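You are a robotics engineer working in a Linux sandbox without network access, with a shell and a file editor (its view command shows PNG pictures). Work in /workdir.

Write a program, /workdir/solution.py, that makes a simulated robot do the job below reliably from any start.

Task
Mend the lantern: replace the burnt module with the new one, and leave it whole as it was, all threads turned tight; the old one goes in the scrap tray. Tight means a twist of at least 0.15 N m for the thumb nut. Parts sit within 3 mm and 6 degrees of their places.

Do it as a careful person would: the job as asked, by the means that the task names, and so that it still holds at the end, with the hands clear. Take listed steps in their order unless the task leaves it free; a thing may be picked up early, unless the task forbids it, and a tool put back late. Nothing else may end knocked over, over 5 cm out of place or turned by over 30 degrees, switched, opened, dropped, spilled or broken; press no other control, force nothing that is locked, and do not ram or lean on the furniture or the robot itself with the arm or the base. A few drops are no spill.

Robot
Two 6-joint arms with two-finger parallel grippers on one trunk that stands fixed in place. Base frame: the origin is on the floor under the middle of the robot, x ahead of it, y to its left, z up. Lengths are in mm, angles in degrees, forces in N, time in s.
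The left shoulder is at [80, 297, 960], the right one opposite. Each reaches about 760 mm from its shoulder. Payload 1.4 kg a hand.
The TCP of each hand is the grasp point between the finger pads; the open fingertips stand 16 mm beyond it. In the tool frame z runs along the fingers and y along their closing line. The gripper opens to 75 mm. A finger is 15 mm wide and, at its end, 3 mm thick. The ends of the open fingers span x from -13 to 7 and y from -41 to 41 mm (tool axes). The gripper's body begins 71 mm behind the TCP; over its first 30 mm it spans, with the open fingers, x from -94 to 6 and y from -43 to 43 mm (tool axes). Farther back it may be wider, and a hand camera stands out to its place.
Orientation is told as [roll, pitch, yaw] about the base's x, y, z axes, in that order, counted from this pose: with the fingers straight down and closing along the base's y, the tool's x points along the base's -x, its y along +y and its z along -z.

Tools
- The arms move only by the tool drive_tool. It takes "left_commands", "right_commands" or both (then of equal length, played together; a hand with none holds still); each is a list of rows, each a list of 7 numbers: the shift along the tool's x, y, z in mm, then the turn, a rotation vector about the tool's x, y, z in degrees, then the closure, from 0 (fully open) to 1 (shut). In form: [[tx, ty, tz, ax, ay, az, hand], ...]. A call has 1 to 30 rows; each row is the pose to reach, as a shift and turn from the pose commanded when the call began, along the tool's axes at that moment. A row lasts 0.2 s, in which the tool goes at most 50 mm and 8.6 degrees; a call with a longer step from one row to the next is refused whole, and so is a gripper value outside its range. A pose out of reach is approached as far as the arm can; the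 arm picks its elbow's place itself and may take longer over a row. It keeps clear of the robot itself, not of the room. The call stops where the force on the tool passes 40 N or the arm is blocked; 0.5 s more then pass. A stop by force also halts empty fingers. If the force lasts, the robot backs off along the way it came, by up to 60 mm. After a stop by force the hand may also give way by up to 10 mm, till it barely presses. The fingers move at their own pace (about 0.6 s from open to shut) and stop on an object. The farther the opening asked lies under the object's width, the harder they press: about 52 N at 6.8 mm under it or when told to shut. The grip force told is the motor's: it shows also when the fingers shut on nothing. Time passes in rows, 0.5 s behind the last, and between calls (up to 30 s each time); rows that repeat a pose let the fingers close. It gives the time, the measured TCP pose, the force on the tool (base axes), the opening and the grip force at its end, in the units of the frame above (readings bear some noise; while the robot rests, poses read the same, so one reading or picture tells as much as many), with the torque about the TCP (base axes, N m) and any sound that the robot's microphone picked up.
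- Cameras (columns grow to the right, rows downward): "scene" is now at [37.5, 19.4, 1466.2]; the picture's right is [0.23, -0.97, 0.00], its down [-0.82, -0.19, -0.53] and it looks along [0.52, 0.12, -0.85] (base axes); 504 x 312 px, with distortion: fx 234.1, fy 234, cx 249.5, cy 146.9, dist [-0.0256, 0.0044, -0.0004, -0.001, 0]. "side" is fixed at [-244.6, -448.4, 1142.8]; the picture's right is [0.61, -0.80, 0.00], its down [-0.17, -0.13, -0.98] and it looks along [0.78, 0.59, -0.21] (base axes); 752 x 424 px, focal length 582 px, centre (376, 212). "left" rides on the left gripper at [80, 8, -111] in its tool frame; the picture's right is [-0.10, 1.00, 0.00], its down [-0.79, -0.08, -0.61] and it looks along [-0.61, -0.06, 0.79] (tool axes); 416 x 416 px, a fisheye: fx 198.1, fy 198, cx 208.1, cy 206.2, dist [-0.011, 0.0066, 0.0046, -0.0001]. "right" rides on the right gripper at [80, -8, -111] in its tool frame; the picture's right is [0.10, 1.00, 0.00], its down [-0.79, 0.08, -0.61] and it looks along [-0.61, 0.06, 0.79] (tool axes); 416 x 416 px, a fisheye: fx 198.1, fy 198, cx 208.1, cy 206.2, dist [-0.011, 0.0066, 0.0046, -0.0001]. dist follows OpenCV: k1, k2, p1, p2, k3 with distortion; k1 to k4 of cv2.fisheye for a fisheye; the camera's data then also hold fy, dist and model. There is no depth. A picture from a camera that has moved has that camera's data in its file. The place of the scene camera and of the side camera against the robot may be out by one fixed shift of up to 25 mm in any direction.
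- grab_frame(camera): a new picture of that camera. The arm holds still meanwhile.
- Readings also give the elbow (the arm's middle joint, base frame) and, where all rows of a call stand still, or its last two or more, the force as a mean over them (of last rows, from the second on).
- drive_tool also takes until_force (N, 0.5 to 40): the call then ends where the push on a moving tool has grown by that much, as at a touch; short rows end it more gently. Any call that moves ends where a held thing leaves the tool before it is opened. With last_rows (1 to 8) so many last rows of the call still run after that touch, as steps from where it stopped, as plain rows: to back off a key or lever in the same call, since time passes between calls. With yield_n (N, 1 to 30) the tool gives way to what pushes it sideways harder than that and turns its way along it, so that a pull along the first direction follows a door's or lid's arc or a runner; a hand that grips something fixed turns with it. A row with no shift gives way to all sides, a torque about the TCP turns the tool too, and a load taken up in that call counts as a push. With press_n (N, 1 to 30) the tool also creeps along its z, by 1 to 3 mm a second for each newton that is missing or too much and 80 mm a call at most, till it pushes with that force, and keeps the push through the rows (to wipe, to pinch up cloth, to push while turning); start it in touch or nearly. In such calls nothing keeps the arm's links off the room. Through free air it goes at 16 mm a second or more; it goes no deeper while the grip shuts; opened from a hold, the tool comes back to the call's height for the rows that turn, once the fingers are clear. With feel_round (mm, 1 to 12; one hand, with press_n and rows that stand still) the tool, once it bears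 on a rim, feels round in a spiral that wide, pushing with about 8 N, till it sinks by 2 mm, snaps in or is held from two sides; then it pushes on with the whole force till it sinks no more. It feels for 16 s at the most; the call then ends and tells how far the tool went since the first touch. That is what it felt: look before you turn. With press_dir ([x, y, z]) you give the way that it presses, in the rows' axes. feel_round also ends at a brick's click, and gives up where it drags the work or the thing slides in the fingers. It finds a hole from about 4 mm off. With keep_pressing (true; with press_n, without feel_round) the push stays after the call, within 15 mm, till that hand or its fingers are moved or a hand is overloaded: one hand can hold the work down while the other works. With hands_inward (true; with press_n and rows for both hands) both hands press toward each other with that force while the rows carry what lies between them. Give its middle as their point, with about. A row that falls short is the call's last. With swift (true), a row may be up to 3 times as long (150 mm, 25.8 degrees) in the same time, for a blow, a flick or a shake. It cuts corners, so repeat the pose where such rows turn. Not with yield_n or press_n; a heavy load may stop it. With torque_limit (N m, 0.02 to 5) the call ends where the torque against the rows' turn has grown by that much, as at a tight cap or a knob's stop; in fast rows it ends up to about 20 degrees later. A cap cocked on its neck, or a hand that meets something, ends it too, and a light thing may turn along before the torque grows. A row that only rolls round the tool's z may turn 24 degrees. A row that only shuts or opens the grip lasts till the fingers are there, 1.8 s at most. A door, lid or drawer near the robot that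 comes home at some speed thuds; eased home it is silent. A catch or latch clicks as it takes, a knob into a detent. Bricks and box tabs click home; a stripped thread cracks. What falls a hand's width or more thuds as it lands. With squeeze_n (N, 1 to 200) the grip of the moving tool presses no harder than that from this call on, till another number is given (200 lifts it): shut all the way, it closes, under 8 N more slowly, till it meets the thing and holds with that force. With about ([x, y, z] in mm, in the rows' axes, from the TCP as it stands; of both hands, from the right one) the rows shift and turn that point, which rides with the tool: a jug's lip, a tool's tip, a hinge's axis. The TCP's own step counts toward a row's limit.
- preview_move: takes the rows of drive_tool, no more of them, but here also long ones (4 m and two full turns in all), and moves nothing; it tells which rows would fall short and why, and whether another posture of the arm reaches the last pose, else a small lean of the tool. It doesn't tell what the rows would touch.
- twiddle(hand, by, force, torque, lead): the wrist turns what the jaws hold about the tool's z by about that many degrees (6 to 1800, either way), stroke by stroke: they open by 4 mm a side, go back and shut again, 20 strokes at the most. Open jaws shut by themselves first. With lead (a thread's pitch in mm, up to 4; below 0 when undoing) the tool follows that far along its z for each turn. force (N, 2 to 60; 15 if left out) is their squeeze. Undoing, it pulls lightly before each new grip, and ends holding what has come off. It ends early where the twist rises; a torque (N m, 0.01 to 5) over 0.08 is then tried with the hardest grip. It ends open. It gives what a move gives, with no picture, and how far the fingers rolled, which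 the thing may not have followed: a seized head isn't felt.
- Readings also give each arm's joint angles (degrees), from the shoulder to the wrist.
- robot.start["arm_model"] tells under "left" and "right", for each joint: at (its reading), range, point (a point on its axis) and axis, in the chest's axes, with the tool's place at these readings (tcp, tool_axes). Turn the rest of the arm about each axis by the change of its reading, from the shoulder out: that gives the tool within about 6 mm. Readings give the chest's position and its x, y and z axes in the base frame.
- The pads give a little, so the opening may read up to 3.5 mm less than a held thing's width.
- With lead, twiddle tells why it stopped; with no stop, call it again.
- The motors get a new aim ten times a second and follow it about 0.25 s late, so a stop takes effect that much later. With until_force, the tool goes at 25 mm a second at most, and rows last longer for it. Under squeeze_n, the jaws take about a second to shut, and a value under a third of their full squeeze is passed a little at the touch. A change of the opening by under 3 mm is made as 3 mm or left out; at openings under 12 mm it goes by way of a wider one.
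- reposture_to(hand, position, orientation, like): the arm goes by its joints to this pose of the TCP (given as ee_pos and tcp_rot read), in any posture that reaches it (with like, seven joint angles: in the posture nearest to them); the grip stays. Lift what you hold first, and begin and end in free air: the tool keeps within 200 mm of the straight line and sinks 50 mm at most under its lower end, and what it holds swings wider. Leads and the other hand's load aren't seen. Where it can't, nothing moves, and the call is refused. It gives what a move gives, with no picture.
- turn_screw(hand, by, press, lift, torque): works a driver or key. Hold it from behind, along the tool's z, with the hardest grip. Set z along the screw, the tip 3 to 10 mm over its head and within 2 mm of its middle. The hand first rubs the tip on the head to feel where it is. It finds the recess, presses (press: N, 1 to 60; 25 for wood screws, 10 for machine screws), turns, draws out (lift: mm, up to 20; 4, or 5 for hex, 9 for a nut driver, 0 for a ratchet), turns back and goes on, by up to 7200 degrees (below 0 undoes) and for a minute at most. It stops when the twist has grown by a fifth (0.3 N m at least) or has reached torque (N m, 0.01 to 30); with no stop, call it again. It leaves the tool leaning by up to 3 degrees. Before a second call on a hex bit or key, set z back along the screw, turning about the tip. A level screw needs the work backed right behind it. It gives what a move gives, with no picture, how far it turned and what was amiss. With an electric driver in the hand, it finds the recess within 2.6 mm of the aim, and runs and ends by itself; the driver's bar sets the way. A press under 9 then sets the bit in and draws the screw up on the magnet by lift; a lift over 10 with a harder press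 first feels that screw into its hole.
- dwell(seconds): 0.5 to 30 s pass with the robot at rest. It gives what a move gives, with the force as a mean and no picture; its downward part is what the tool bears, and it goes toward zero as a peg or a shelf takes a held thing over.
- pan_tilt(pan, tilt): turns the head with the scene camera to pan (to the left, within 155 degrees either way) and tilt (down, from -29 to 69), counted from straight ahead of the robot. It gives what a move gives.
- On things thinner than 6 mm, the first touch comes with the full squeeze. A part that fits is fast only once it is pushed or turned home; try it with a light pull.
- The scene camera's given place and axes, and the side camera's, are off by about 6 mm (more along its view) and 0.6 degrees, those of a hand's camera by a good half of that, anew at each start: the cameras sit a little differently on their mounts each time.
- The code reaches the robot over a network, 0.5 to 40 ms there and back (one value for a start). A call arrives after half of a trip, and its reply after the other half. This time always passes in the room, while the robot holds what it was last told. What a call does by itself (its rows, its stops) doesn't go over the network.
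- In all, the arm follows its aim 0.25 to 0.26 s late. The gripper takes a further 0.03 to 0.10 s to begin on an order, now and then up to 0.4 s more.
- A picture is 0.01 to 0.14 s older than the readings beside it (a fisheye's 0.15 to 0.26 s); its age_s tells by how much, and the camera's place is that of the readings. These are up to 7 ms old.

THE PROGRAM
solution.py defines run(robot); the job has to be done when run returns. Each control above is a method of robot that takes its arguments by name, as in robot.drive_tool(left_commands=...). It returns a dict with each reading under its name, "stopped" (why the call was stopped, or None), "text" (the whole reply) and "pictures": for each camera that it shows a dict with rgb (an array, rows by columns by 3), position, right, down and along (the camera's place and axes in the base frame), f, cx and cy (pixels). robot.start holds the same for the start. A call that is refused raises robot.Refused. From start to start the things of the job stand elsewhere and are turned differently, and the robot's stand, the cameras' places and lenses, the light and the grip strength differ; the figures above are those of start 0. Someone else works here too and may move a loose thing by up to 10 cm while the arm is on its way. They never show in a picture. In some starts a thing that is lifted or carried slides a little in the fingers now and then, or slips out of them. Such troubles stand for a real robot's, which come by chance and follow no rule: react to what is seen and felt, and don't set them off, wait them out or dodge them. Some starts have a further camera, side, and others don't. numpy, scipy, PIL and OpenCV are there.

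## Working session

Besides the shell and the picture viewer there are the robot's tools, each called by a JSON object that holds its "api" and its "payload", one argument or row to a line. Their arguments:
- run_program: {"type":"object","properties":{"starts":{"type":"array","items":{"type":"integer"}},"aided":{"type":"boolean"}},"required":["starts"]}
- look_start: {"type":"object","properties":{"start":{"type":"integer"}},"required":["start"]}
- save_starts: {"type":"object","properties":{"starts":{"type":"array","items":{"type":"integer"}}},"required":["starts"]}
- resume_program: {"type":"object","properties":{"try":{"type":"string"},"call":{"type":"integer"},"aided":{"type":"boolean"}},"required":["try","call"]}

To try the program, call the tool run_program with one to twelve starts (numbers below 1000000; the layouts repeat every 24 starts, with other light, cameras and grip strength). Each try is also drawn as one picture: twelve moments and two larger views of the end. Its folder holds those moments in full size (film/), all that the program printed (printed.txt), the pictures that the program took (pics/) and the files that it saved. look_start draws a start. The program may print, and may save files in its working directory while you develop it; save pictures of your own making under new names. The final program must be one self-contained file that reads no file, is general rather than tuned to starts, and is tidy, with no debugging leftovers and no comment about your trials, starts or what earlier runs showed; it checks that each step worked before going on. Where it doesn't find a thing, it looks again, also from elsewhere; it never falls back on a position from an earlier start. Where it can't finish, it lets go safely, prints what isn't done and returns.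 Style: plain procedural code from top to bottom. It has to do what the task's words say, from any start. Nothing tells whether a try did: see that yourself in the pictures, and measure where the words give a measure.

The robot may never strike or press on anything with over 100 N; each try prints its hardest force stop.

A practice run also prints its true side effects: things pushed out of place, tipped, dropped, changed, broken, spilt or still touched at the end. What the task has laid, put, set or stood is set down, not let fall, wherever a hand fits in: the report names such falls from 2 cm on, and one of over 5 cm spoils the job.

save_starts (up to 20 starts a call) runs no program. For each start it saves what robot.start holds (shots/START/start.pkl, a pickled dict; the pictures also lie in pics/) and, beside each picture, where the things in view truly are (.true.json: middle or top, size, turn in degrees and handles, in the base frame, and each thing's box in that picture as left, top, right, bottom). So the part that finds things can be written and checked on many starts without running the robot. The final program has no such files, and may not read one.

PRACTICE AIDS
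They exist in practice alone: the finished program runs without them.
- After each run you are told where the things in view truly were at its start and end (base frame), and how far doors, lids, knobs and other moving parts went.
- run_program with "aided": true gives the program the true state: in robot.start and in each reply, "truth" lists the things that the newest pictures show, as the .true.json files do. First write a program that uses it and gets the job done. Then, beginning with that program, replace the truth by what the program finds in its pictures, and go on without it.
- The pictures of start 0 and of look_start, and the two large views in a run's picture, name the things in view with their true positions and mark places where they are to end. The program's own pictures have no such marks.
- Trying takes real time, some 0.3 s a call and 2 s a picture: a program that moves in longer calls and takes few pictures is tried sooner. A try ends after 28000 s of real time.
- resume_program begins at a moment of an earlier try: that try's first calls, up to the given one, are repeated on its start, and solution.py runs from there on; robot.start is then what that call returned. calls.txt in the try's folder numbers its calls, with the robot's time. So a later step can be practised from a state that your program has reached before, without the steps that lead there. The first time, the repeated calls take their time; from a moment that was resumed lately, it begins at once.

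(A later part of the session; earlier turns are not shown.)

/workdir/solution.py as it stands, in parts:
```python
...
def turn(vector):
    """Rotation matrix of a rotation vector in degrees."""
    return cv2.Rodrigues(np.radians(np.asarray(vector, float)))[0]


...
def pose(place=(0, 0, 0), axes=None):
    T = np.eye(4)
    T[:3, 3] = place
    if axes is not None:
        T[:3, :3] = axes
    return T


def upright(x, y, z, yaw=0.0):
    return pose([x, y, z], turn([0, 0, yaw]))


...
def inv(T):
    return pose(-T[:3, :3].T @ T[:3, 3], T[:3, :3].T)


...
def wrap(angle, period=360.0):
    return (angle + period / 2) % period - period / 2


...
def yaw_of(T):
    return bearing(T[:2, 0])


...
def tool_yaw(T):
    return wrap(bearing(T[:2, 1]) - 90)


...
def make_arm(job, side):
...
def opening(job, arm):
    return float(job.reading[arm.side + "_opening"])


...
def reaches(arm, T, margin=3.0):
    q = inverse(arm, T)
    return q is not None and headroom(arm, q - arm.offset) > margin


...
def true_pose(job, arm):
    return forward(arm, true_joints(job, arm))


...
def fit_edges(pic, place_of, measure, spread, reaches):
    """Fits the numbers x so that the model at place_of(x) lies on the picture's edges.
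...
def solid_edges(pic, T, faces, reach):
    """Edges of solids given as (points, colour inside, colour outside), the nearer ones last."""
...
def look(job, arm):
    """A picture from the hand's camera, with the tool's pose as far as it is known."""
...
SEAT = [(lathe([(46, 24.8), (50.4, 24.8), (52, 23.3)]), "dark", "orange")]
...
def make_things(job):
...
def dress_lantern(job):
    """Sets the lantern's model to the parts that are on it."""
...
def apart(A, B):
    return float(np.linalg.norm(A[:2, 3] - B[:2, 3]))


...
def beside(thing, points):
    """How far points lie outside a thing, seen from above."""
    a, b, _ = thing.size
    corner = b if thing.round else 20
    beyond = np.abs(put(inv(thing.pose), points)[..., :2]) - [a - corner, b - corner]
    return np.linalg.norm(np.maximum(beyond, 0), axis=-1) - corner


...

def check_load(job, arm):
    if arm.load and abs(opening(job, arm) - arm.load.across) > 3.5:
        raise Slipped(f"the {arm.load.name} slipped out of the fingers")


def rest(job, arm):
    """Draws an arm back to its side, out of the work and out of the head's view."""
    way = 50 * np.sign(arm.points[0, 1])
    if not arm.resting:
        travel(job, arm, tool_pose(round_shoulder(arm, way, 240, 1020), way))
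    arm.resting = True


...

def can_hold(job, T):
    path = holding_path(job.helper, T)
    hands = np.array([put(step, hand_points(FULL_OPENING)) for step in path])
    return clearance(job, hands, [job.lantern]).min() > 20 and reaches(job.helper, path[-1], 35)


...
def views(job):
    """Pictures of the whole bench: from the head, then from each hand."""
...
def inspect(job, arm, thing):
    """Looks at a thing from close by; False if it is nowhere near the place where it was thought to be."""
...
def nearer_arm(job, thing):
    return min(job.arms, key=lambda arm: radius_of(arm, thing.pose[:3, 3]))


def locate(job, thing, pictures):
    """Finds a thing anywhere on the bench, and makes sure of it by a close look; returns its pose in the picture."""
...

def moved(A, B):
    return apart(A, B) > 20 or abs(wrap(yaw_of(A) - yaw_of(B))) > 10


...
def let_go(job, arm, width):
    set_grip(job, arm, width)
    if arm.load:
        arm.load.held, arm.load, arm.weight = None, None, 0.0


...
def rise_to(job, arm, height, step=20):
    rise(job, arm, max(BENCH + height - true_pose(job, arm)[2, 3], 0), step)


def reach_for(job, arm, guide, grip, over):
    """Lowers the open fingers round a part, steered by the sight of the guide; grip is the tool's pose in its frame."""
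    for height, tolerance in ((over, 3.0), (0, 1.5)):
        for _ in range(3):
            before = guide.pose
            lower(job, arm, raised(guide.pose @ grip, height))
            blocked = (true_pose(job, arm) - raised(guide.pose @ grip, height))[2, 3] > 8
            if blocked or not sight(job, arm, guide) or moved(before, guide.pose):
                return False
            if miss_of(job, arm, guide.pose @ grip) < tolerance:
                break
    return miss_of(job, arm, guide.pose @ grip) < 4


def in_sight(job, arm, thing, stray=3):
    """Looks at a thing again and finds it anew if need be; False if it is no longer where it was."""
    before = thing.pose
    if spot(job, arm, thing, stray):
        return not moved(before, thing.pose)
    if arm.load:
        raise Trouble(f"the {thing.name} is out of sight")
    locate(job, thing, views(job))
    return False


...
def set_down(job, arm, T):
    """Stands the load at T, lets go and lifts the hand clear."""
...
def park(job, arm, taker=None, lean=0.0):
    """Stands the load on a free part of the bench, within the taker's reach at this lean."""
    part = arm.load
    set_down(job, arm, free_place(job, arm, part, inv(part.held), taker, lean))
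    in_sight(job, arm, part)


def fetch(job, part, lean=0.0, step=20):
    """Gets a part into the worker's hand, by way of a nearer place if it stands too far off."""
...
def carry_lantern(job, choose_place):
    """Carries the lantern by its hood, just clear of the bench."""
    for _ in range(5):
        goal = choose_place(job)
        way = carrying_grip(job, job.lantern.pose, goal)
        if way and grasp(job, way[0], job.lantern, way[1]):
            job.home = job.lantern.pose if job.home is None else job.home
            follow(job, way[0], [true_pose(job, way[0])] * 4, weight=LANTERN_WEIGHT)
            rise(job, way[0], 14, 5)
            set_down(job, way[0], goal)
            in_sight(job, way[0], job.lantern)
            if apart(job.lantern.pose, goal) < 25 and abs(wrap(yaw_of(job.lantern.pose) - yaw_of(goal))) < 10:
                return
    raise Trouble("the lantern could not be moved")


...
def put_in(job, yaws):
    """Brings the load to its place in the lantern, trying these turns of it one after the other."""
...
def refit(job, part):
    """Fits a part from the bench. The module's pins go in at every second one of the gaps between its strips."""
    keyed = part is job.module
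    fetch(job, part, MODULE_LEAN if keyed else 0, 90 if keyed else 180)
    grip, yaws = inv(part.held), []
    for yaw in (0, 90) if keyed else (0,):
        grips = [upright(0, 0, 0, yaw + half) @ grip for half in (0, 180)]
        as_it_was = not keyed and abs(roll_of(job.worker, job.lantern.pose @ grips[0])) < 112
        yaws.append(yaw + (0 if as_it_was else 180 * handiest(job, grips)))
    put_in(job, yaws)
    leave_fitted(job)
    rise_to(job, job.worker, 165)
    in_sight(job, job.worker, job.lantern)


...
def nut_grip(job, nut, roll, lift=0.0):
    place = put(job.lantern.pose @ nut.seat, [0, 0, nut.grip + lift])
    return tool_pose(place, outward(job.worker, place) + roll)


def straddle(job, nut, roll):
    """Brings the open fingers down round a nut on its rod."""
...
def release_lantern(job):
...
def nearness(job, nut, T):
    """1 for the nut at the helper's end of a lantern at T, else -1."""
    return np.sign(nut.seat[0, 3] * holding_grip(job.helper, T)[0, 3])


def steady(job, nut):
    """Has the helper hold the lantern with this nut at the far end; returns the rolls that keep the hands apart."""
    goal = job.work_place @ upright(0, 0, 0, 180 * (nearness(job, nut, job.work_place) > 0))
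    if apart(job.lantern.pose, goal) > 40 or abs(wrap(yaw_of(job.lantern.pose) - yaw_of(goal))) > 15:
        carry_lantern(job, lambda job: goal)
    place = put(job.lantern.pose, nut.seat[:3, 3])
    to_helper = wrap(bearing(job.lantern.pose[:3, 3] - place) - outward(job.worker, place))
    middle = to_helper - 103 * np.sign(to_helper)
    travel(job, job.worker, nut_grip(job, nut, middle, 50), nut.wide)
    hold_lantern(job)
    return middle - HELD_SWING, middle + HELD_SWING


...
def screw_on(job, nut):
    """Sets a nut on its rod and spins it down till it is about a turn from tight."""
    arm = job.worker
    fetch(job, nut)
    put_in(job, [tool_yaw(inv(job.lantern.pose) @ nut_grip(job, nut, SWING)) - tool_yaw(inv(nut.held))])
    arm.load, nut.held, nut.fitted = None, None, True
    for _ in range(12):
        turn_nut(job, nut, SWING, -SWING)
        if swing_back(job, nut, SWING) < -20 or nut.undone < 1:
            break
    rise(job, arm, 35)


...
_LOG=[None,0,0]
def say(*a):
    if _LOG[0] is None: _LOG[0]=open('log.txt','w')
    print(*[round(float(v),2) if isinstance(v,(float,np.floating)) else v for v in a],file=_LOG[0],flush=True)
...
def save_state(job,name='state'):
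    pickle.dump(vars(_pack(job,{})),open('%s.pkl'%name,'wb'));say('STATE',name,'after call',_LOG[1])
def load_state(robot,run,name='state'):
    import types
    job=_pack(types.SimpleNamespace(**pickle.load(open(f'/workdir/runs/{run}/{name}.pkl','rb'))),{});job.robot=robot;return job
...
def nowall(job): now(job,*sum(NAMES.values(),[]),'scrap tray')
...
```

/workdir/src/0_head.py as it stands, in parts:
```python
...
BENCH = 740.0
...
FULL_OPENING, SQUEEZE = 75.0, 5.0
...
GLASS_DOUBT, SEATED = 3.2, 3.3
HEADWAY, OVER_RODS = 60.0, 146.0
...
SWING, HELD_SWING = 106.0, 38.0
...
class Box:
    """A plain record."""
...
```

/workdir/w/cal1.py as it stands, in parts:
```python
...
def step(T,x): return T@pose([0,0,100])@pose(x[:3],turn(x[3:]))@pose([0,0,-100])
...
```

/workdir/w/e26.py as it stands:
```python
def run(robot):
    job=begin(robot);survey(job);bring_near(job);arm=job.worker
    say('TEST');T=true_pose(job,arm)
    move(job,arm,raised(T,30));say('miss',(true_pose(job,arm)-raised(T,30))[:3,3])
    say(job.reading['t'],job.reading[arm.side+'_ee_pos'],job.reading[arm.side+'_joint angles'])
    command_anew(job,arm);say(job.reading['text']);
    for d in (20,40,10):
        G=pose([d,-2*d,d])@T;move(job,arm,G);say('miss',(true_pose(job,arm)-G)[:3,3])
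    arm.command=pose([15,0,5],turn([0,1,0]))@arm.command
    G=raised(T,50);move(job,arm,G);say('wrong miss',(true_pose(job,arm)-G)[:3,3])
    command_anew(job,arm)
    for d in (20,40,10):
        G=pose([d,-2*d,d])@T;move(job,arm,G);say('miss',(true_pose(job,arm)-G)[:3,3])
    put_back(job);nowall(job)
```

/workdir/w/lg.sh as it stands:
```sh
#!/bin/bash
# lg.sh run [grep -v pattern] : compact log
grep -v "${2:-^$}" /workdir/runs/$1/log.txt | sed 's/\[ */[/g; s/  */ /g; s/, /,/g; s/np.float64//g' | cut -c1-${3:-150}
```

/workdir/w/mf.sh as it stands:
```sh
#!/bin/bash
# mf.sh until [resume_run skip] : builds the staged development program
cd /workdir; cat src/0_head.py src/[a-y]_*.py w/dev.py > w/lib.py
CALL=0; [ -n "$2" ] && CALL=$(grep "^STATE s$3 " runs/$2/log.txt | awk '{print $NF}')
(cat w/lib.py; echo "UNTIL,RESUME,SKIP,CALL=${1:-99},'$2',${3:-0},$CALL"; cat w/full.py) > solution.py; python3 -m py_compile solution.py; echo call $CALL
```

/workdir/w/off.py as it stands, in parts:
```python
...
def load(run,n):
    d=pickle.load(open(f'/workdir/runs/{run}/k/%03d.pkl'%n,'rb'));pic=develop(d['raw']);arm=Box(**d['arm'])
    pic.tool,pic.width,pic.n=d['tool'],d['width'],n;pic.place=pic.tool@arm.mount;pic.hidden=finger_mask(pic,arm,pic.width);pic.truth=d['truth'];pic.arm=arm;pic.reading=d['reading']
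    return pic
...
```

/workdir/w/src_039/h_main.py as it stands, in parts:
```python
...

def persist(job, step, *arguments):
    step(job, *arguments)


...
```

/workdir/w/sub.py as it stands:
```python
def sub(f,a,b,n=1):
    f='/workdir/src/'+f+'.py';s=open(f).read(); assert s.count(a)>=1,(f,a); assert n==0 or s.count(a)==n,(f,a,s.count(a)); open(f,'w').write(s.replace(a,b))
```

{"api": "run_program", "payload": {
  "starts": [5],
  "aided": true
}}

```text
start 5: the program crashed; ended at 86 s after 35 calls; force stops 0; side effects: none; picture: runs/040_start5/film.png
truly, at the start (base frame, mm): lantern base middle [487.0, 50.0, 804.0], turned -62.0 degrees; new module middle [582.0, 242.0, 760.0], turned 156.0 degrees; cone reflector middle [487.0, 50.0, 811.0], turned -62.0 degrees; lantern globe middle [487.0, 50.0, 818.0], turned -62.0 degrees; lantern hood middle [487.0, 50.0, 860.0], turned -62.0 degrees; thumb nut middle [465.0, 91.0, 863.0], turned -62.0 degrees; thumb nut middle [509.0, 8.0, 863.0], turned -62.0 degrees; burnt module middle [487.0, 50.0, 812.0], turned -62.0 degrees; scrap tray top [615.0, -170.0, 744.0], turned -90.0 degrees; scrap tray middle [615.0, -170.0, 753.0], turned -90.0 degrees
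truly, at the end (base frame, mm): lantern base middle [388.0, 166.0, 804.0], turned -109.0 degrees; new module middle [582.0, 242.0, 760.0], turned 156.0 degrees; cone reflector middle [388.0, 166.0, 811.0], turned -109.0 degrees; lantern globe middle [388.0, 166.0, 818.0], turned -109.0 degrees; lantern hood middle [388.0, 166.0, 860.0], turned -109.0 degrees; thumb nut middle [403.0, 211.0, 863.0], turned -109.0 degrees; thumb nut middle [373.0, 122.0, 863.0], turned -109.0 degrees; burnt module middle [388.0, 166.0, 812.0], turned -109.0 degrees; scrap tray top [615.0, -170.0, 744.0], turned -90.0 degrees; round lens middle [435.0, 520.0, 745.0], turned -90.0 degrees; scrap tray middle [615.0, -170.0, 753.0], turned -90.0 degrees; wide reflector middle [525.0, 510.0, 751.0], turned -90.0 degrees; leaflet middle [805.0, 30.0, 873.0], turned -88.0 degrees
Traceback (most recent call last):
  File "solution.py", line 1613, in run
    move(job,arm,raised(T,30));say('miss',(true_pose(job,arm)-raised(T,30))[:3,3])
    ~~~~^^^^^^^^^^^^^^^^^^^^^^
  File "solution.py", line 334, in move
    return follow(job, arm, line(arm, true_pose(job, arm), T, step) + [T], width)
  File "solution.py", line 300, in follow
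    return steer(job, arm, solve(arm, path, true_joints(job, arm)), width, **options)
                           ~~~~~^^^^^^^^^^^^^^^^^^^^^^^^^^^^^^^^^^
  File "solution.py", line 272, in solve
    raise Trouble("a pose is out of the arm's reach")
<run_path>.Trouble: a pose is out of the arm's reach
```

```bash
cd /workdir; w/lg.sh 040_start5 'SEE\|SEARCH\|MOUNT' 190 | sed -n '/o 5[67]/,$p' | grep -v "^ \. .* o 7[45]"
```

```text
 . 24 t 62.7 3 l [497.5 49.9 866. ] -64.7 F [0.3,0.0,3.1] [0.15,0.28,0.0] o 57.0 55.8 
 . 25 t 64.0 4 l [497.9 48.5 866.9] -64.8 F [0.5,-0.6,-7.5] [0.05,0.05,0.01] o 57.0 56.1 
 DROOP 8.3 [-0.08 0.09 0. 0.21 0.09 0. ] lev [-0. -484. -285. -34. -9. -0.] miss [0.44 -1.32 0.89]
 . 26 t 65.4 4 l [496.8 49.3 877.8] -64.9 F [-0.7,0.8,-9.9] [0.03,0.04,-0.02] o 57.0 56.7 
 DROOP 8.3 [0.01 -0.27 -0.14 -0.09 -0. 0.1 ] lev [-0. -485. -287. -35. -9. -0.] miss [-1.15 0.77 -3.08]
 . 27 t 68.1 11 l [400.1 164.9 879.8] -112.6 F [3.1,-2.0,-7.3] [0.12,0.05,0.01] o 57.0 56.6 
 DROOP 8.3 [0.07 -0.26 0.33 -0.74 -0.02 -0.06] lev [-0. -347. -238. 2. -16. -0.] miss [-1.49 1.06 -0.19]
 . 28 t 69.6 5 l [401.7 164.4 865.7] -112.7 F [-0.2,-0.4,-2.8] [-0.05,0.18,-0.03] o 57.0 56.4 
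 DROOP 8.3 [0.03 0.3 0.22 -0.43 -0.13 0.04] lev [-0. -347. -233. 2. -16. -0.] miss [0.17 0.58 2.69]
 . 29 t 71.0 4 l [401.5 165.4 864.7] -112.2 F [0.5,2.6,3.3] [-0.29,0.22,-0.06] o 57.0 56.7 
TEST
```

```bash
cd /workdir; sed -i "s/say('TEST');T=true_pose(job,arm)/say('TEST');rest(job,job.helper);T=tool_pose([400,200,930],0);travel(job,arm,T)/" w/e26.py; cat src/0_head.py src/[a-y]_*.py w/dev.py w/e26.py > solution.py
```

```text
(no output)
```

{"api": "run_program", "payload": {
  "starts": [5],
  "aided": true
}}

```text
start 5: the program crashed; ended at 100 s after 40 calls; force stops 0; side effects: none; picture: runs/041_start5/film.png
truly, at the start (base frame, mm): lantern base middle [487.0, 50.0, 804.0], turned -62.0 degrees; new module middle [582.0, 242.0, 760.0], turned 156.0 degrees; cone reflector middle [487.0, 50.0, 811.0], turned -62.0 degrees; lantern globe middle [487.0, 50.0, 818.0], turned -62.0 degrees; lantern hood middle [487.0, 50.0, 860.0], turned -62.0 degrees; thumb nut middle [465.0, 91.0, 863.0], turned -62.0 degrees; thumb nut middle [509.0, 8.0, 863.0], turned -62.0 degrees; burnt module middle [487.0, 50.0, 812.0], turned -62.0 degrees; scrap tray top [615.0, -170.0, 744.0], turned -90.0 degrees; scrap tray middle [615.0, -170.0, 753.0], turned -90.0 degrees
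truly, at the end (base frame, mm): lantern base middle [389.0, 165.0, 804.0], turned -110.0 degrees; new module middle [582.0, 242.0, 760.0], turned 156.0 degrees; cone reflector middle [389.0, 165.0, 811.0], turned -109.0 degrees; lantern globe middle [389.0, 165.0, 818.0], turned -110.0 degrees; lantern hood middle [389.0, 165.0, 860.0], turned -110.0 degrees; thumb nut middle [405.0, 209.0, 863.0], turned -110.0 degrees; thumb nut middle [373.0, 121.0, 863.0], turned -110.0 degrees; burnt module middle [389.0, 165.0, 812.0], turned -109.0 degrees; scrap tray top [615.0, -170.0, 744.0], turned -90.0 degrees; round lens middle [435.0, 520.0, 745.0], turned -90.0 degrees; wide reflector middle [525.0, 510.0, 751.0], turned -90.0 degrees; leaflet middle [805.0, 30.0, 873.0], turned -88.0 degrees; torch bezel middle [615.0, 490.0, 750.0], turned -90.0 degrees; scrap tray middle [615.0, -170.0, 753.0], turned -90.0 degrees
Traceback (most recent call last):
  File "solution.py", line 1617, in run
    G=pose([d,-2*d,d])@T;move(job,arm,G);say('miss',(true_pose(job,arm)-G)[:3,3])
                         ~~~~^^^^^^^^^^^
  File "solution.py", line 334, in move
    return follow(job, arm, line(arm, true_pose(job, arm), T, step) + [T], width)
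  File "solution.py", line 300, in follow
    return steer(job, arm, solve(arm, path, true_joints(job, arm)), width, **options)
                           ~~~~~^^^^^^^^^^^^^^^^^^^^^^^^^^^^^^^^^^
  File "solution.py", line 272, in solve
    raise Trouble("a pose is out of the arm's reach")
<run_path>.Trouble: a pose is out of the arm's reach
```

```bash
cd /workdir; w/lg.sh 041_start5 'SEE\|SEARCH\|MOUNT' 190 | sed -n '/TEST/,$p'
```

```text
TEST
 . 36 t 94.4 30 r [210.8 -483.6 1020.3] -49.2 F [-0.5,-0.3,-0.4] [-0.05,-0.01,0.02] o 75.0 0.1 
 . 37 t 97.3 12 l [401.6 198.4 929.2] 0.1 F [1.6,-0.3,-0.2] [-0.01,0.06,0.02] o 75.0 0.1 
 . 38 t 98.3 2 l [399.5 200. 958. ] -0.2 F [0.3,-0.8,-1.0] [0.02,-0.02,0.03] o 75.0 0.0 
miss [-0.53 -0.03 -1.98]
98.3 [387.6,206.2,957.2] [14.8,28.6,0.0,74.5,80.6,91.4,14.7]
 . 39 t 99.0 0 l [399.7 199.9 958. ] -0.2 F [-1.5,-0.2,-1.0] [-0.02,-0.03,0.05] o 75.0 0.0 
t: 99.0
left_ee_pos: [387.8,206.2,957.2]
left_tcp_rot: [2.3,3.3,0.0]
left_ft_force: [-1.5,-0.2,-1.0]
left_wrist_torque: [-0.02,-0.03,0.05]
left_opening: 75.0
left_grasp_force: 0.0
left_joint angles: [14.8,28.7,0.0,74.4,80.6,91.3,14.7]
left_elbow: [201.9,263.2,1191.9]
right_ee_pos: [218.6,-500.5,1023.6]
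right_tcp_rot: [-2.4,-4.3,-47.9]
right_ft_force: [1.9,-0.6,0.5]
right_wrist_torque: [-0.03,-0.02,0.0]
right_opening: 75.0
right_grasp_force: 0.1
right_joint angles: [-49.8,2.7,0.0,91.3,81.6,92.3,-1.9]
right_elbow: [81.1,-325.1,1224.0]
chest position: [0.0,0.1,960.0]
chest axes: [[1.0,0.0,0.0],[0.0,1.0,0.0],[0.0,0.0,1.0]]
head pan,tilt: [5.1,57.0]
 . 40 t 100.1 3 l [418.6 161.5 949.5] -0.0 F [-3.3,1.9,-1.8] [0.03,-0.04,-0.05] o 75.0 0.0 
miss [-1.36 1.5 -0.47]
```

```bash
cd /workdir; sed -i "s/T=tool_pose(\[400,200,930\],0)/T=tool_pose([380,380,890],0)/; s/say(job.reading\['text'\]);//" w/e26.py; cat src/0_head.py src/[a-y]_*.py w/dev.py w/e26.py > solution.py
```

```text
(no output)
```

{"api": "run_program", "payload": {
  "starts": [5]
}}

```text
start 5: the program ran to its end; ended at 130 s after 62 calls; force stops 0; side effects: none; picture: runs/042_start5/film.png
truly, at the start (base frame, mm): lantern base middle [487.0, 50.0, 804.0], turned -62.0 degrees; new module middle [582.0, 242.0, 760.0], turned 156.0 degrees; cone reflector middle [487.0, 50.0, 811.0], turned -62.0 degrees; lantern globe middle [487.0, 50.0, 818.0], turned -62.0 degrees; lantern hood middle [487.0, 50.0, 860.0], turned -62.0 degrees; thumb nut middle [465.0, 91.0, 863.0], turned -62.0 degrees; thumb nut middle [509.0, 8.0, 863.0], turned -62.0 degrees; burnt module middle [487.0, 50.0, 812.0], turned -62.0 degrees; scrap tray top [615.0, -170.0, 744.0], turned -90.0 degrees; scrap tray middle [615.0, -170.0, 753.0], turned -90.0 degrees
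truly, at the end (base frame, mm): lantern base middle [484.0, 52.0, 804.0], turned -63.0 degrees; new module middle [582.0, 242.0, 760.0], turned 156.0 degrees; cone reflector middle [484.0, 51.0, 811.0], turned -63.0 degrees; lantern globe middle [484.0, 52.0, 818.0], turned -63.0 degrees; lantern hood middle [484.0, 52.0, 860.0], turned -63.0 degrees; thumb nut middle [463.0, 93.0, 863.0], turned -63.0 degrees; thumb nut middle [505.0, 10.0, 863.0], turned -63.0 degrees; burnt module middle [484.0, 51.0, 812.0], turned -63.0 degrees; scrap tray top [615.0, -170.0, 744.0], turned -90.0 degrees; scrap tray middle [615.0, -170.0, 753.0], turned -90.0 degrees; leaflet middle [805.0, 30.0, 873.0], turned -88.0 degrees
```

```bash
cd /workdir; w/lg.sh 042_start5 'SEE\|SEARCH\|MOUNT' 190 | sed -n '/TEST/,$p'
```

```text
TEST
 . 36 t 96.2 29 r [210.8 -484.3 1020.4] -49.4 F [3.0,-4.1,2.1] [-0.03,0.0,0.06] o 75.0 0.0 
 . 37 t 98.8 10 l [378.9 379.3 889.6] -0.1 F [-3.1,-0.4,-0.5] [0.01,0.04,0.01] o 74.8 0.0 
 . 38 t 99.7 2 l [378.7 379.6 919.1] 0.0 F [-0.2,-0.3,-1.1] [0.03,-0.03,-0.01] o 74.8 0.0 
miss [-1.28 -0.42 -0.88]
99.7 [365.2,377.4,919.0] [-12.2,23.2,0.0,91.2,69.0,90.8,-11.7]
 . 39 t 100.4 0 l [379. 379.5 918.9] 0.0 F [0.8,0.2,1.7] [-0.01,0.05,0.01] o 74.8 0.0 
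 . 40 t 101.6 3 l [399.3 340.3 909.7] -0.1 F [-2.5,0.0,-0.8] [-0.03,0.03,-0.02] o 74.8 0.2 
miss [-0.67 0.35 -0.28]
 . 41 t 102.7 3 l [419.2 301.3 929. ] -0.0 F [-3.9,0.4,-1.2] [-0.03,-0.01,-0.01] o 74.8 0.0 
miss [-0.85 1.33 -0.95]
 . 42 t 104.0 4 l [391.2 359.4 899.3] -0.2 F [5.9,-0.7,0.8] [0.04,0.03,-0.02] o 74.8 0.0 
miss [1.2 -0.65 -0.67]
 . 43 t 105.2 3 l [348.3 379.9 940.7] -0.1 F [2.2,0.2,-2.3] [0.02,-0.02,0.01] o 74.8 0.0 
wrong miss [-31.65 -0.12 0.74]
 . 44 t 105.9 0 l [348.6 379.7 940.6] -0.2 F [1.3,-0.4,0.4] [0.01,-0.01,-0.05] o 74.8 0.1 
 . 45 t 107.2 4 l [398.1 340.7 908.9] -0.1 F [-3.3,0.4,-0.3] [-0.03,0.05,-0.03] o 74.8 0.1 
miss [-1.92 0.68 -1.08]
 . 46 t 108.3 3 l [418.8 299.3 929.5] -0.2 F [-2.3,1.0,-1.0] [0.01,-0.04,-0.05] o 74.8 0.1 
miss [-1.24 -0.7 -0.5 ]
 . 47 t 109.6 4 l [389. 359.5 899.6] -0.2 F [4.0,-0.6,1.0] [0.0,0.05,0.01] o 74.8 0.1 
miss [-1.01 -0.46 -0.4 ]
 . 48 t 113.6 17 l [402.1 165.9 923.7] -111.4 F [-4.1,1.4,-1.8] [-0.01,-0.04,0.03] o 74.8 0.0 
 . 50 t 115.7 7 l [403.6 166.6 896.6] -110.8 F [-0.1,0.5,1.2] [0.06,0.04,0.01] o 74.8 0.1 
 . 52 t 117.8 8 l [402.8 165.9 864.6] -110.8 F [0.4,-0.1,1.6] [0.05,0.04,0.02] o 74.8 0.1 
 . 54 t 119.2 3 l [403.4 165.6 863.7] -111.2 F [1.0,-0.7,1.6] [0.18,0.21,0.05] o 57.0 57.3 
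 . 55 t 120.6 4 l [403.8 165.5 864.3] -111.1 F [1.2,-0.5,-6.7] [0.12,0.03,0.02] o 57.0 57.2 
 DROOP 8.3 [0.03 0.08 0.02 0.04 0.04 -0.09] lev [-0. -348. -235. 1. -16. -0.] miss [0.36 -0.05 0.59]
 . 56 t 121.9 4 l [402.9 165.9 876.8] -111.2 F [-0.2,0.4,-9.7] [0.03,0.01,0.04] o 57.0 56.3 
 DROOP 8.3 [-0.04 -0.13 -0.17 0.05 -0.13 -0.01] lev [-0. -349. -240. 1. -16. -0.] miss [-0.84 0.4 -1.53]
 . 57 t 124.6 11 l [496.4 51.2 880.6] -64.9 F [-6.0,4.0,-9.1] [-0.01,0.04,-0.04] o 57.0 56.8 
 DROOP 8.3 [-0.09 0.84 -0.85 0.21 -0.27 0.16] lev [-0. -484. -286. -34. -9. -0.] miss [-1.45 0.89 2.88]
 . 58 t 126.2 5 l [497.3 49.4 866.4] -64.7 F [-1.3,1.5,-2.7] [0.04,-0.07,-0.03] o 57.0 56.7 
 DROOP 8.3 [-0.14 0.79 -0.18 -0.09 -0.07 -0.14] lev [-0. -484. -285. -34. -9. -0.] miss [-0.52 -0.97 5.67]
 . 59 t 127.6 4 l [497.4 50. 865.9] -65.0 F [-8.5,4.9,0.3] [-0.19,-0.29,-0.01] o 57.0 57.0 
 . 60 t 128.9 3 l [500. 48.5 865.1] -65.0 F [-0.5,0.1,1.0] [0.03,0.01,0.0] o 75.0 0.1 
 . 61 t 130.2 4 l [499. 48.6 907. ] -65.1 F [0.0,-0.2,-0.5] [-0.01,-0.02,-0.01] o 75.0 0.1 
 NOW
```

```bash
cd /workdir; python3 - <<'E'
import sys;sys.path.insert(0,'w')
from sub import sub
sub('e_plan','''def can_hold(job, T):''','''def can_hold(job, T, room=20):''')
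sub('e_plan','''.min() > 20 and reaches(job.helper, path[-1], 35)''','''.min() > room and reaches(job.helper, path[-1], 15 + room)''')
sub('g_nuts','''    if apart(job.lantern.pose, goal) > 40 or abs(wrap(yaw_of(job.lantern.pose) - yaw_of(goal))) > 15:
''','''    if not (near(job.lantern.pose, goal, 40, 15) and can_hold(job, job.lantern.pose, 10)):
''')
sub('f_handle','''def moved(A, B):
    return apart(A, B) > 20 or abs(wrap(yaw_of(A) - yaw_of(B))) > 10
''','''def near(A, B, distance=20, angle=10):
    return apart(A, B) < distance and abs(wrap(yaw_of(A) - yaw_of(B))) < angle
''')
sub('f_handle','or moved(before, guide.pose):','or not near(before, guide.pose):')
sub('f_handle','return not moved(before, thing.pose)','return near(before, thing.pose)')
sub('f_handle','if apart(job.lantern.pose, goal) < 25 and abs(wrap(yaw_of(job.lantern.pose) - yaw_of(goal))) < 10:','if near(job.lantern.pose, goal, 25):')
sub('f_handle','''    keyed = part is job.module
    fetch(''','''    keyed = part is job.module
    if part.fitted:
        return
    fetch(''')
sub('g_nuts','''    fetch(job, nut)
    put_in(job, [tool_yaw(inv(job.lantern.pose) @ nut_grip(job, nut, SWING)) - tool_yaw(inv(nut.held))])
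    arm.load, nut.held, nut.fitted = None, None, True
''','''    if nut.fitted:
        straddle(job, nut, SWING)
    else:
        fetch(job, nut)
        put_in(job, [tool_yaw(inv(job.lantern.pose) @ nut_grip(job, nut, SWING)) - tool_yaw(inv(nut.held))])
        arm.load, nut.held, nut.fitted = None, None, True
''')
s=open('src/h_main.py').read()
i=s.index('def persist');
s=s[:i]+'''def in_its_seat(job, arm, part):
    """Whether the hand's camera shows a part at its place in the lantern."""
    pic = look(job, arm)
    start = inv(pic.place) @ job.lantern.pose @ part.seat
    fit = fit_edges(pic, lambda x: start @ pose(x[:3], turn(x[3:])), lambda T, reach: solid_edges(pic, T, part.faces, reach),
                    np.diag([1.5, 1.5, 1.5, 1, 1, 1]) ** 2, (5, 4, 2.5))
    say('  SEAT?', part.name, fit.x, fit.support)  #dbg
    return fit.support > 0.7 * part.enough and np.linalg.norm(fit.x[:3]) < SEATED


def seek_dropped(job, part):
    """Finds a part that has slipped: back in the lantern, or on the bench."""
    if part is not job.lantern and beside(job.lantern, part.pose[:3, 3]) < 10:
        part.fitted = inspect(job, job.worker, job.lantern) and in_its_seat(job, job.worker, part)
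        dress_lantern(job)
    if not part.fitted and not inspect(job, nearer_arm(job, part), part):
        locate(job, part, views(job))


def free_hands(job):
    """Sets down what the hands still hold and lifts them clear; returns the things that have slipped."""
    dropped = []
    for arm in (job.worker, job.helper):
        part = arm.load
        if part:
            place = true_pose(job, arm) @ part.held
            part.pose, part.seen_by = upright(*place[:2, 3], BENCH, yaw_of(place)), None
        if part and not holds(job, arm):
            dropped.append(part)
        elif part is job.lantern:
            set_down(job, arm, part.pose)
        elif part:
            rise_to(job, arm, OVER_RODS + part.grip)
            park(job, arm)
        if job.holding and arm is job.helper:
            release_lantern(job)
        elif not arm.resting:
            let_go(job, arm, min(opening(job, arm) + 20, FULL_OPENING))
            rise_to(job, arm, 170)
    return dropped


def persist(job, step, *arguments):
    """Does a step of the job; after a trouble it takes stock and tries the step again."""
    for tries_left in (3, 2, 1, 0):
        try:
            if tries_left < 3:
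                for part in free_hands(job):
                    seek_dropped(job, part)
            return step(job, *arguments)
        except Trouble as trouble:
            print(f"Trouble: {trouble}.")
            troubled(job, trouble)  #dbg
            if not tries_left:
                raise


def mend(job):
    persist(job, survey)
    persist(job, bring_near)
    for part in (*job.nuts, job.hood, job.globe, job.reflector):
        persist(job, remove, part)
    persist(job, discard)
    for part in (job.module, job.reflector, job.globe, job.hood):
        persist(job, refit, part)
    for nut in job.nuts:
        persist(job, screw_on, nut)
    for nut in sorted(job.nuts, key=lambda nut: nearness(job, nut, job.lantern.pose)):
        persist(job, tighten, nut)
    persist(job, put_back)


def left_undone(job):
    undone = [f"the {part.name} is not in its place" for part in (job.module, job.reflector, job.globe, job.hood, *job.nuts)
              if not part.fitted]
    undone += ["a thumb nut is not tight" for nut in job.nuts if nut.fitted and not nut.tight]
    undone += ["the burnt module is not in the scrap tray"] * (not job.scrapped)
    return undone + ["the lantern is not back where it stood"] * (job.home is not None and not near(job.lantern.pose, job.home, 30))


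def begin(robot):
    job = Box(robot=robot, reading=robot.start, head_shift=np.zeros(3), home=None, holding=False, scrapped=False)
    job.worker, job.helper = job.arms = [make_arm(job, side) for side in ("left", "right")]
    make_things(job)
    return job


def run(robot):
    job = begin(robot)
    for stage in (mend, free_hands, lambda job: rest(job, job.worker), lambda job: rest(job, job.helper)):
        try:
            stage(job)
        except (Trouble, robot.Refused) as trouble:
            print(f"Given up: {trouble}.")
    undone = left_undone(job)
    print("Not done: " + "; ".join(undone) + "." if undone else "The lantern is mended.")
'''
open('src/h_main.py','w').write(s)
sub('e_plan','''def check_load(job, arm):
    if arm.load and abs(opening(job, arm) - arm.load.across) > 3.5:
''','''def holds(job, arm):
    return abs(opening(job, arm) - arm.load.across) < 3.5


def check_load(job, arm):
    if arm.load and not holds(job, arm):
''')
E
cat > w/full.py <<'E'
import traceback
_persist=persist;_ST=[0];_begin=begin;_run=run;_J=[None]
def troubled(job,e):
    say("TROUBLE",repr(e),[(f.name,f.lineno) for f in traceback.extract_tb(e.__traceback__)][1:]);nowall(job)
def persist(job,step,*a):
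    _ST[0]+=1
    if _ST[0]<=SKIP: return
    if _ST[0]>UNTIL: raise KeyboardInterrupt
    say('STEP',_ST[0],step.__name__,[getattr(x,'name',getattr(x,'__name__','')) for x in a],'t',job.reading.get('t'))
    _persist(job,step,*a);nowall(job);save_state(job,'s%d'%_ST[0])
def begin(robot):
    if RESUME:
        job=load_state(robot,RESUME,'s%d'%SKIP);_LOG[1]=CALL;job.reading=dict(job.reading,**{k:v for k,v in robot.start.items() if k!='pictures'})
    else: job=_begin(robot)
    _J[0]=job;return job
def run(robot):
    try: _run(robot);say('FAIL' if left_undone(_J[0]) else 'DONE',_J[0].reading['t'],left_undone(_J[0]))
    except KeyboardInterrupt: say('UNTIL')
    except Exception as e: say("CRASH",repr(e),[(f.name,f.lineno) for f in traceback.extract_tb(e.__traceback__)][4:]);print('CRASH step',_ST[0],repr(e)[:150])
E
cat > w/final.sh <<'E'
#!/bin/bash
cd /workdir; cat src/0_head.py src/[a-y]_*.py | grep -v '#dbg$' | sed 's/, raw=raw\["rgb"\]//' | cat -s > /tmp/f.py
cat src/0_head.py src/[a-y]_*.py | grep -v '#dbg$' | sed 's/ raw=raw\["rgb"\],//' > solution.py; python3 -m py_compile solution.py; wc -l solution.py
E
cat > w/st.sh <<'E'
#!/bin/bash
# st.sh run : one line per start
cd /workdir; for d in $(ls -d runs/$1_start* | sort -t t -k3 -n); do r=${d#runs/}; echo "== $r: $(w/lg.sh $r '^$' 230 | grep "^STEP\|^FAIL\|^DONE\|^TROUBLE\|^CRASH\|^WIGGLE\|left the tool\|short by\|stopped in" | awk '{if($1=="STEP"){if(t!="")printf "%d ",$NF-t; t=$NF; printf "%s:",$2} else if($1=="."){sub(/.*o [0-9.]* [0-9.]* /,"");printf "<%s> ",substr($0,1,70)} else printf "<%s> ",$0}')"; done
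E
chmod +x w/*.sh; w/mf.sh 99; w/st.sh 039 | cut -c1-200
```

```text
call 0
== 039_start1: 1:43 2:31 3:113 4:101 5:20 6:19 7:19 8:49 9:66 10:28 11:26 12:26 13:102 14:90 15:146 16:125 17:<DONE 1038.4> 
== 039_start3: 1:35 2:32 3:113 4:102 5:22 6:22 7:20 8:20 9:<WIGGLE> 46 10:27 11:27 12:<WIGGLE> 31 13:89 14:89 15:142 16:111 17:<DONE 963.9> 
== 039_start5: 1:52 2:34 3:111 4:103 5:20 6:19 7:21 8:47 9:30 10:25 11:24 12:25 13:87 14:90 15:142 16:103 17:<["left hand out of reach,approached as far as the arm can: row 1 (row > <FAIL Trouble('the
== 039_start8: 1:42 2:34 3:112 4:100 5:21 6:19 7:22 8:24 9:37 10:30 11:24 12:<WIGGLE> 30 13:88 14:95 15:<FAIL Trouble('the lantern is out of sight') [('tighten',1402),('steady',1373),('hold_lantern',1
== 039_start16: 1:55 2:32 3:112 4:101 5:22 6:22 7:20 8:52 9:67 10:28 11:<WIGGLE> <WIGGLE> <WIGGLE> <WIGGLE> <WIGGLE> <WIGGLE> <WIGGLE> <WIGGLE> <WIGGLE> <FAIL Trouble('the globe did not go in') [('ref
== 039_start23: 1:34 2:33 3:109 4:100 5:19 6:20 7:19 8:21 9:25 10:25 11:26 12:24 13:88 14:87 15:<FAIL Trouble('the lantern is out of sight') [('tighten',1402),('steady',1373),('hold_lantern',1342)]> 
```

```bash
cd /workdir; du -sh runs/039_start1 runs/039_start1/k runs/039_start1/pics runs; df -h . | tail -1
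```

```text
159M	runs/039_start1
1.6G	runs
/dev/vda        252G  3.2G   78G   4% /
```

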